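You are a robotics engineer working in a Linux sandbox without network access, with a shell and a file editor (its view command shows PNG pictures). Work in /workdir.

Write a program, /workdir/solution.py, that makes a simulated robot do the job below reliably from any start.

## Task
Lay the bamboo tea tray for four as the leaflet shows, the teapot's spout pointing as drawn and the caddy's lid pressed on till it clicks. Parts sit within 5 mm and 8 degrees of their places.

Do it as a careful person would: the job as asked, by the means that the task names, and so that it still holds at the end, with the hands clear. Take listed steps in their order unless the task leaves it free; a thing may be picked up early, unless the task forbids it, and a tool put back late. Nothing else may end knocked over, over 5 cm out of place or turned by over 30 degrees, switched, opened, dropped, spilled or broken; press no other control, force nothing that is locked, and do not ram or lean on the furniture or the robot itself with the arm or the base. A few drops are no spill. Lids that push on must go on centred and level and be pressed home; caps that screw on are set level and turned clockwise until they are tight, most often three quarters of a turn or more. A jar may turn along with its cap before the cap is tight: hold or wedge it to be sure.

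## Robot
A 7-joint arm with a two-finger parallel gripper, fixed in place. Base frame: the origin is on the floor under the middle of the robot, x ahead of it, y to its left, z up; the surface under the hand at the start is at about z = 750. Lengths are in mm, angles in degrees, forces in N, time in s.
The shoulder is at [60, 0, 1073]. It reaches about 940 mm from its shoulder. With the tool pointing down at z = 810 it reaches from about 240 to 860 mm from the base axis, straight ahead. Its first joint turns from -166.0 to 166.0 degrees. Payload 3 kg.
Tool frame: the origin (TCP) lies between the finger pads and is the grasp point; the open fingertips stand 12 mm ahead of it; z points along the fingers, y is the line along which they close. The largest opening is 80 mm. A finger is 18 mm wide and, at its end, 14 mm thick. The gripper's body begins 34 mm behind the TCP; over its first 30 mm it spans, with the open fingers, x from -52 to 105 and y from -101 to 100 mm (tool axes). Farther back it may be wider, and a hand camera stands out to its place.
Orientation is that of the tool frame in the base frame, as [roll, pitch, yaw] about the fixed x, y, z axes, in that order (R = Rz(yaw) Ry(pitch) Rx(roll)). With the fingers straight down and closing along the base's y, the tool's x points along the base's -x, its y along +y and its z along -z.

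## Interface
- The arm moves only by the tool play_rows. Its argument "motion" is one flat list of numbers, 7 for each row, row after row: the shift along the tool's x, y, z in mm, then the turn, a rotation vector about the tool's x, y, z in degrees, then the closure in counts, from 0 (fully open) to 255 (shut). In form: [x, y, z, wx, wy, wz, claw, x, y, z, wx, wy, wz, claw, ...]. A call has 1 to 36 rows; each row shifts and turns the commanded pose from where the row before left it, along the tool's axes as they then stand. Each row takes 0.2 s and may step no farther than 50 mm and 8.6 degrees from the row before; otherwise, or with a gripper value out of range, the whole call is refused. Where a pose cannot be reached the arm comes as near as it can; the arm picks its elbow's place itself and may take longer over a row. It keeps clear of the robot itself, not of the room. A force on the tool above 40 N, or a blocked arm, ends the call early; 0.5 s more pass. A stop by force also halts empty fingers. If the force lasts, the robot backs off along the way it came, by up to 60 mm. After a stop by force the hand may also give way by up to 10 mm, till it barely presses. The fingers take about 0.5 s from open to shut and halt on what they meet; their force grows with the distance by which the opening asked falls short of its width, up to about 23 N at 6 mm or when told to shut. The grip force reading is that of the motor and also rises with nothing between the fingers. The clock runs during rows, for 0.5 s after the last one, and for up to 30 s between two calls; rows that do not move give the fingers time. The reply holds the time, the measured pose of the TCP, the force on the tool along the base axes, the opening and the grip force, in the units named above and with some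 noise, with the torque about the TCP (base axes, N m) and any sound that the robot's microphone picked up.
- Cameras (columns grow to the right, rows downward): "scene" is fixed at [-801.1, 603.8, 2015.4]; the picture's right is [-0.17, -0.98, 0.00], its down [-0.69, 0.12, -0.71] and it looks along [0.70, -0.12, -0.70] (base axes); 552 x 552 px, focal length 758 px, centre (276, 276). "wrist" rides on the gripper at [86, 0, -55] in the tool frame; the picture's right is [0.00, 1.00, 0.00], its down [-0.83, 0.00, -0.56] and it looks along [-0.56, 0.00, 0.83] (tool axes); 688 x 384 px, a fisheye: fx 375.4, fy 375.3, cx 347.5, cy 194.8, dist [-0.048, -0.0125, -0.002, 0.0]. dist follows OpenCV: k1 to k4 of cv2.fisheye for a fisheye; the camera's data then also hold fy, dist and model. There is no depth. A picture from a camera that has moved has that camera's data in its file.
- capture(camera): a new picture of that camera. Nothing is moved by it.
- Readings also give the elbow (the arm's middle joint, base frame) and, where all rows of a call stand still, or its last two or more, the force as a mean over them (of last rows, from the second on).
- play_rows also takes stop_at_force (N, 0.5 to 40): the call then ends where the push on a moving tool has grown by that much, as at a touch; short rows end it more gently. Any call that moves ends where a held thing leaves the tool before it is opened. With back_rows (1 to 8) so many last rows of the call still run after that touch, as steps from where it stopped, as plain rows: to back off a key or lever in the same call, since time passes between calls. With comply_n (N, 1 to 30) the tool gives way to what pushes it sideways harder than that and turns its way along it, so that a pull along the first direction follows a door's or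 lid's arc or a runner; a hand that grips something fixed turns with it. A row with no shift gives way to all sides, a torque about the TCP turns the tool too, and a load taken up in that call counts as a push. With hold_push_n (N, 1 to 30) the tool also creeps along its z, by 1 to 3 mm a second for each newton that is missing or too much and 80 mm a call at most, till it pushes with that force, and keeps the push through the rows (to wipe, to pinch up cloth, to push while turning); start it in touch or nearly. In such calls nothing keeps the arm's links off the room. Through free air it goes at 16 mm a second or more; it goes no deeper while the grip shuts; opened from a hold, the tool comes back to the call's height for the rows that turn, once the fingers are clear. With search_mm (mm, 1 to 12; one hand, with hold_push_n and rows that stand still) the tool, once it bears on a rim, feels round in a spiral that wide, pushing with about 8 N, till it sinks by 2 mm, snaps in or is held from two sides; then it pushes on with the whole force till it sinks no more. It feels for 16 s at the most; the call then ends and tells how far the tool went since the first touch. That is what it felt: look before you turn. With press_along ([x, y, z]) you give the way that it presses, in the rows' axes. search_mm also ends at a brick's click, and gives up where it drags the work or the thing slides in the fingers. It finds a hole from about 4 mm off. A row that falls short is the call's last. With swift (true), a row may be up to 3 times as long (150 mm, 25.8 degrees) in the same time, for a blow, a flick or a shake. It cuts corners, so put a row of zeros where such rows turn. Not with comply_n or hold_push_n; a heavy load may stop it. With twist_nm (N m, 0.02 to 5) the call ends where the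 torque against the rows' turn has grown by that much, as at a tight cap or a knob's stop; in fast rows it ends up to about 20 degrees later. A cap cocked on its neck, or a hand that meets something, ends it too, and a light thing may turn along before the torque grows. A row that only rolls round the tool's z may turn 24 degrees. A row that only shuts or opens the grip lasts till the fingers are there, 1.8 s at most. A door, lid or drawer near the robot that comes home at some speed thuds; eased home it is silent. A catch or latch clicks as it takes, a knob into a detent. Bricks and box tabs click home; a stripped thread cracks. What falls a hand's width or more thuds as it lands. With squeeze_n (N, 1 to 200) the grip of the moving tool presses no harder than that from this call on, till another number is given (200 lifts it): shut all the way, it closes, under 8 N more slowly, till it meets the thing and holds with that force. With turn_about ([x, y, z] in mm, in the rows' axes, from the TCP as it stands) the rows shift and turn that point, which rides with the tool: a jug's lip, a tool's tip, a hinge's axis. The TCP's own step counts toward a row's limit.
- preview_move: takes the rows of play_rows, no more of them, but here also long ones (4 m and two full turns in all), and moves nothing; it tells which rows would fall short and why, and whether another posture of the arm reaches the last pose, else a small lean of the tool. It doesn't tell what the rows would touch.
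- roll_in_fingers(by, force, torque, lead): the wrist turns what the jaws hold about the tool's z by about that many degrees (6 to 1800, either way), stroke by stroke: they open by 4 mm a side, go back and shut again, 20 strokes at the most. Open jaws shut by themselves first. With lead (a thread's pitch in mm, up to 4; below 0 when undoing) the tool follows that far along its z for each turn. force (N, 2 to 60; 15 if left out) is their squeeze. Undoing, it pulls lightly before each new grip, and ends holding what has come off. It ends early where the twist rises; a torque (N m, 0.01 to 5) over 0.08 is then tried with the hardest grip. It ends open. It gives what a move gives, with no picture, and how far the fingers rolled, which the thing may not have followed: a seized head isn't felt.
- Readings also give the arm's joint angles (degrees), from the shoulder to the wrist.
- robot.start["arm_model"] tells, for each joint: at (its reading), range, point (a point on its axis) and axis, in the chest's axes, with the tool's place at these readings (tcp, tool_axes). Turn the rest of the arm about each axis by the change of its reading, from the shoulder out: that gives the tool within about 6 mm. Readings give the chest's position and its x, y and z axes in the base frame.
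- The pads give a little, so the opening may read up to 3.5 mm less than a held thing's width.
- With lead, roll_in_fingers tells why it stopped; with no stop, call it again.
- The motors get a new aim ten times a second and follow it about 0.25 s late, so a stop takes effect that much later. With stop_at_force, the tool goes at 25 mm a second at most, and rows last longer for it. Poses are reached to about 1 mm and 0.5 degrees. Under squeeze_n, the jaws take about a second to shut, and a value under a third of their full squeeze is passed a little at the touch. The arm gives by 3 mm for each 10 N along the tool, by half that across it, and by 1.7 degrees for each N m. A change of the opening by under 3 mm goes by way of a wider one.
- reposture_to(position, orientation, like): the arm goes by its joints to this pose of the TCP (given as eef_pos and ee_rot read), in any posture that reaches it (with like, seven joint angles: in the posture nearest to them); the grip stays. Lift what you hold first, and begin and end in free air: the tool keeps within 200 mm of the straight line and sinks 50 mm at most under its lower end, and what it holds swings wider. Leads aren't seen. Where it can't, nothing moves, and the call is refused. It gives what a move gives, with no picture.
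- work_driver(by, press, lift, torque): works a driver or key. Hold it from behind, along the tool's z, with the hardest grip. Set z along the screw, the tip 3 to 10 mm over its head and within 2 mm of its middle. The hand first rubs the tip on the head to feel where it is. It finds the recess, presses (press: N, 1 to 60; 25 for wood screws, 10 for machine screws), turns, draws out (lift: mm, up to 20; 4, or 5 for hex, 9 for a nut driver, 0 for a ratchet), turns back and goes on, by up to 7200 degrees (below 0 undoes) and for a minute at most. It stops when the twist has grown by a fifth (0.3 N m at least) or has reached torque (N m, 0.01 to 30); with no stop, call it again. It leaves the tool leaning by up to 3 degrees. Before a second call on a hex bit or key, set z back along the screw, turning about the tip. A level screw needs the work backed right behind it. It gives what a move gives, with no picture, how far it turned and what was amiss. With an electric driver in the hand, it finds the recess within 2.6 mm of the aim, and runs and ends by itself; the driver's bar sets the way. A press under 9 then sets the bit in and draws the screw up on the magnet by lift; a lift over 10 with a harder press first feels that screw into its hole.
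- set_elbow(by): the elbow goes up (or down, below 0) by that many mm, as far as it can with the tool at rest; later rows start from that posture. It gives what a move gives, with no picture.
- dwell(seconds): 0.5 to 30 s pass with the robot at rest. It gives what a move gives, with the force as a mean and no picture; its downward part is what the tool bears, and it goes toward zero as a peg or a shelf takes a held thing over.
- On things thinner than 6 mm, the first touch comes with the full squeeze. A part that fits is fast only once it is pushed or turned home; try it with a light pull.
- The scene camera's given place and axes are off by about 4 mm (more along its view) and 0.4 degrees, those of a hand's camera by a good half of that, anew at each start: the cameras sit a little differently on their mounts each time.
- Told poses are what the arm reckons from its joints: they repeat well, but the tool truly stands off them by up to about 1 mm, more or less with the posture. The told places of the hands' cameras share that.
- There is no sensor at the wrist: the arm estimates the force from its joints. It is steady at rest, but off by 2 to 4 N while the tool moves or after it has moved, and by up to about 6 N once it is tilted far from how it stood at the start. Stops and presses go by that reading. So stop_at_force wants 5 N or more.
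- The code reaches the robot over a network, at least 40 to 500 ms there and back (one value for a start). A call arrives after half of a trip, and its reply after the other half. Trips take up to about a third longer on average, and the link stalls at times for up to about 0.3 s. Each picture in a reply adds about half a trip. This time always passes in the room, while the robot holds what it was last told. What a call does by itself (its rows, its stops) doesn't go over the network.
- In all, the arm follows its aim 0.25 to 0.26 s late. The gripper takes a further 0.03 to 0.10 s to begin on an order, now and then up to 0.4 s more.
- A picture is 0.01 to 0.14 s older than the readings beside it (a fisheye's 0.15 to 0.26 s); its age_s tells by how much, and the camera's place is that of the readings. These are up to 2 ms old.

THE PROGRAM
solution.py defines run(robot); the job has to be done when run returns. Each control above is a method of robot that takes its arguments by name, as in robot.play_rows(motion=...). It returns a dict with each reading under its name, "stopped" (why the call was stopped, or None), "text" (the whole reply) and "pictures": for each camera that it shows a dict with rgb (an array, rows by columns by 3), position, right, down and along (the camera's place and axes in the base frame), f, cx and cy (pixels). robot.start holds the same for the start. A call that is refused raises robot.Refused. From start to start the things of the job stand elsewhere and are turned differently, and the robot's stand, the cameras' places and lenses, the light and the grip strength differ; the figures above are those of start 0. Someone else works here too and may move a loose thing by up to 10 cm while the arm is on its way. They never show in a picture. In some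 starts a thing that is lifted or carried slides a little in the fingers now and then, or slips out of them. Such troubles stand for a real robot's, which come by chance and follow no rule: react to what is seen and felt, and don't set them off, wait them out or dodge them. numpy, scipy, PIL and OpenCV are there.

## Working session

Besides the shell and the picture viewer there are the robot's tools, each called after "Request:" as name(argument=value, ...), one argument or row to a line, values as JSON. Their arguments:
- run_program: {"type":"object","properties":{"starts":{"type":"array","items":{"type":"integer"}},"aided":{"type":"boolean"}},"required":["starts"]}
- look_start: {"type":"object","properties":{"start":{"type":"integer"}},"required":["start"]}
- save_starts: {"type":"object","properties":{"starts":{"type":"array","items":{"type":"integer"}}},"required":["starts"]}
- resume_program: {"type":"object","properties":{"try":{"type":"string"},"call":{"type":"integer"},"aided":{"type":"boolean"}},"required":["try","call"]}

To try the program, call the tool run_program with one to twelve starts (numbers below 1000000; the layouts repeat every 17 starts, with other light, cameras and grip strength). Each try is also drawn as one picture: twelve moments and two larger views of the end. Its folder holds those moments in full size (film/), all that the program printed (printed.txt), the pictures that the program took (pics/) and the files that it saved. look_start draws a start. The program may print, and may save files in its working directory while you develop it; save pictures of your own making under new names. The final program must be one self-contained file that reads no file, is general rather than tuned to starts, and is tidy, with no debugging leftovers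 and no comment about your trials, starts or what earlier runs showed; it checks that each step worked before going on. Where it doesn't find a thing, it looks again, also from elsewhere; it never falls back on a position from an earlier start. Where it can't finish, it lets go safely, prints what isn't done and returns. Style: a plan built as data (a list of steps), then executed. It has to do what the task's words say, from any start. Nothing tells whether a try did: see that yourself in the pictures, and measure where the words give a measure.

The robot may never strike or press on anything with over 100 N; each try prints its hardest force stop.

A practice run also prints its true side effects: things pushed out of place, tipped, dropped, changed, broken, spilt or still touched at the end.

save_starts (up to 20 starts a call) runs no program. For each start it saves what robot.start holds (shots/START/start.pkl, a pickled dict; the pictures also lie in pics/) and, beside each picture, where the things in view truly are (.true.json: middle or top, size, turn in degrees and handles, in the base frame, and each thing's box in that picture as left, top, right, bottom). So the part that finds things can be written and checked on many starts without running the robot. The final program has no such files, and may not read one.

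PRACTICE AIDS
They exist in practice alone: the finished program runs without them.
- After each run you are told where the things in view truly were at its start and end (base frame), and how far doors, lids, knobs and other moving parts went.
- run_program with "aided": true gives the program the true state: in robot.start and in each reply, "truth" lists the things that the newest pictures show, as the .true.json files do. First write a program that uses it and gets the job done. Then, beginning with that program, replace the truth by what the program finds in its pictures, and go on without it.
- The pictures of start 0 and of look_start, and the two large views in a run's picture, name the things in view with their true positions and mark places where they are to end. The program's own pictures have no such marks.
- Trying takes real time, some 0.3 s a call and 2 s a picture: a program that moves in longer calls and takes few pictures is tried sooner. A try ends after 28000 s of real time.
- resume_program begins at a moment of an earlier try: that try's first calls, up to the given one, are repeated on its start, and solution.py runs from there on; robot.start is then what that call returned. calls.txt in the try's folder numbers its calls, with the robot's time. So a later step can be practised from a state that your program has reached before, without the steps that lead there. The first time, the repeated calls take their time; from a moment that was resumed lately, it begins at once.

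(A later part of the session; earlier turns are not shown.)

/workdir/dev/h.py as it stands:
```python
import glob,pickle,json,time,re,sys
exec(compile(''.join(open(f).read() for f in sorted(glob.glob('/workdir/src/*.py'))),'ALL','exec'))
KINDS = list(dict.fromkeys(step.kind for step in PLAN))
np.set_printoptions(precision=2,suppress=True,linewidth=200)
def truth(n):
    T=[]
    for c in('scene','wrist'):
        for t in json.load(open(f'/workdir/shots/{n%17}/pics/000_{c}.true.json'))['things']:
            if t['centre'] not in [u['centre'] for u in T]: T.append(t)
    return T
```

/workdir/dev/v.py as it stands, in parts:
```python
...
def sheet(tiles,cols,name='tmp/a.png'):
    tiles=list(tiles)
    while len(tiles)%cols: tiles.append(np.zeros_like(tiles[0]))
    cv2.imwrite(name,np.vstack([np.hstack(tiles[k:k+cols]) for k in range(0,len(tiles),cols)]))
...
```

```bash
cd /workdir && md5sum solution.py && wc -l solution.py && ls runs | tail -20 && cat tmp/s32.py && ls runs/021_* | head -60
```

```text
9bf62863e534e5e2d67b5c6cc1d1ef48  solution.py
1910 solution.py
018_start305
018_start306
019_start304
020_start102082
020_start116647
020_start174365
020_start23782
020_start264681
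020_start339601
020_start442964
020_start449106
020_start535214
020_start613786
020_start75818
020_start805216
021_start248953
021_start324090
021_start581406
021_start599614
021_start67256
exec(open('/workdir/dev/v.py').read())
D='''264681 452 429 -45 -45 412 529 414 528 412 528 413 529 506 441 507 442 572 379 320 470 320 472 378 412 378 413 494 297 436 355 436 354 493 297
339601 573 84 -90 -90 615 182 615 181 616 182 617 182 621 53 622 53 623 -36 510 207 509 207 510 43 509 126 510 -39 509 43 509 126 509 -39
116647 310 429 -45 -45 272 529 273 529 271 529 272 530 366 442 367 443 430 379 295 355 178 471 179 471 236 414 237 414 294 356 352 297 352 297
805216 523 -16 -90 -90 566 82 566 81 566 83 567 82 570 -46 571 -46 573 -137 460 108 459 108 460 -139 459 25 459 -57 459 -57 460 25 459 -138
442964 443 487 -44 -45 403 585 403 585 402 586 403 586 498 501 499 502 562 439 370 470 310 526 428 412 369 470 488 355 428 413 310 526 487 355
535214 602 79 -92 -92 649 175 649 175 649 177 649 176 649 48 650 48 647 -41 542 204 543 206 536 41 539 122 539 122 536 41 533 -40 533 -40
174365 623 134 -90 -91 666 232 667 232 668 233 668 233 670 104 670 104 673 14 559 257 559 256 560 175 559 175 559 10 559 92 559 93 559 11
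102082 487 394 -45 -45 448 494 449 493 449 495 449 495 541 407 542 407 607 344 355 436 355 436 414 378 413 378 472 320 471 319 529 262 528 262
75818 487 323 -45 -45 448 423 449 422 449 424 448 423 542 336 543 336 608 273 413 307 356 366 471 249 413 308 529 191 470 249 355 365 529 192
23782 381 359 -45 -45 342 458 344 457 343 459 343 460 436 371 437 372 501 308 248 401 249 401 423 226 307 342 365 285 365 284 307 342 423 227
449106 417 394 -45 -45 378 494 379 494 378 495 378 496 472 406 473 407 536 344 285 436 284 435 458 262 343 378 342 377 401 320 401 319 459 261
613786 477 443 -45 -44 437 542 438 542 437 543 438 544 532 456 532 457 598 394 520 312 345 485 403 427 403 426 345 484 460 369 462 369 520 311'''
T=[]
for l in D.split('\n'):
    n,x,y,yaw,pot,*p=map(int,l.split());tray=pose((x,y,782),(0,0,yaw));rec=apply(tray,[(a,b,0) for a,b,_ in RECESSES.values()])[:,:2]
    print(n,'worst mm',np.linalg.norm(np.reshape(p,(-1,1,2))-rec,axis=2).min(1).max().round(1),'spout',pot-yaw,end=' | ')
    f=sorted(glob.glob(f'runs/020_start{n}/pics/*_wrist.png'),key=lambda f:int(f.split('/')[-1].split('_')[0]))[-1]
    im=cv2.imread(f)[:330,70:520][::-1,::-1];im=cv2.resize((255*(im/255.)**0.7).astype(np.uint8),None,fx=.75,fy=.75,interpolation=cv2.INTER_AREA);cv2.putText(im,str(n),(3,240),0,0.5,(0,0,255),1);T.append(im)
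sheet(T,4)
runs/021_start248953:
calls.txt
film
film.png
pics
printed.txt
solution.py

runs/021_start324090:
calls.txt
film
film.png
pics
printed.txt
solution.py

runs/021_start581406:
calls.txt
film
film.png
pics
printed.txt
solution.py

runs/021_start599614:
calls.txt
film
film.png
pics
printed.txt
solution.py

runs/021_start67256:
calls.txt
film
film.png
pics
printed.txt
solution.py
```

```bash
cd /workdir && cat > tmp/s33.py <<'E'
exec(open('/workdir/dev/v.py').read())
T=[]
for n in (324090,67256,248953,581406,599614):
    f=sorted(glob.glob(f'runs/021_start{n}/pics/*_wrist.png'),key=lambda f:int(f.split('/')[-1].split('_')[0]))[-1]
    im=cv2.imread(f)[:330,70:520][::-1,::-1];im=np.ascontiguousarray((255*(im/255.)**0.7).astype(np.uint8));cv2.putText(im,str(n),(3,320),0,0.5,(0,0,255),1);T.append(im)
sheet(T,3)
E
python3 tmp/s33.py; for n in 324090 67256 248953 581406 599614; do echo == $n; cat runs/021_start$n/printed.txt; md5sum runs/021_start$n/solution.py; done; grep -nE "open\(|imwrite|truth|pickle|np\.load|imread" solution.py; grep -niE "#.*(start [0-9]|trial|earlier run|debug)" solution.py
```

```text
== 324090
The tray is laid for four.
9bf62863e534e5e2d67b5c6cc1d1ef48  runs/021_start324090/solution.py
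== 67256
The tray is laid for four.
9bf62863e534e5e2d67b5c6cc1d1ef48  runs/021_start67256/solution.py
== 248953
The tray is laid for four.
9bf62863e534e5e2d67b5c6cc1d1ef48  runs/021_start248953/solution.py
== 581406
Setback: the arm was stopped on its way (stopped in row 7: the held thing left the tool; the commanded pose is now the measured one).
The tray is laid for four.
9bf62863e534e5e2d67b5c6cc1d1ef48  runs/021_start581406/solution.py
== 599614
Setback: the arm was stopped on its way (stopped in row 7: the held thing left the tool; the commanded pose is now the measured one).
Setback: the blue cup has just been moved.
The tray is laid for four.
9bf62863e534e5e2d67b5c6cc1d1ef48  runs/021_start599614/solution.py
```

View /workdir/tmp/a.png

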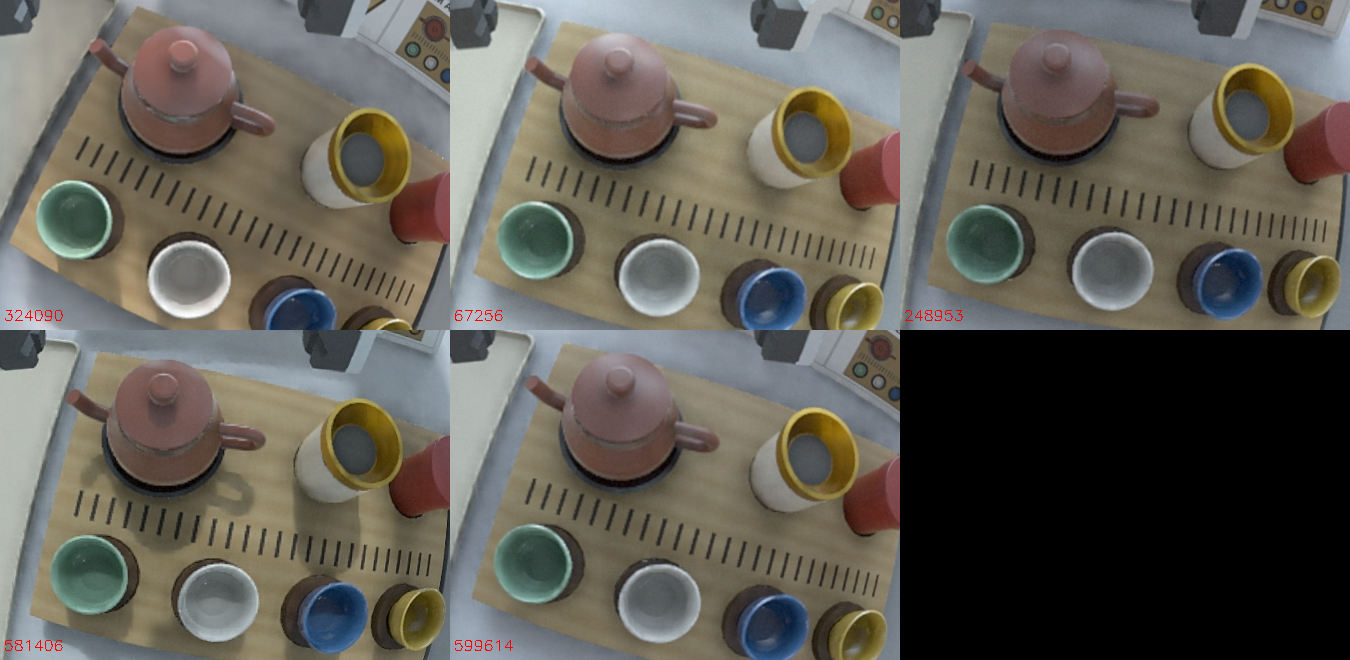

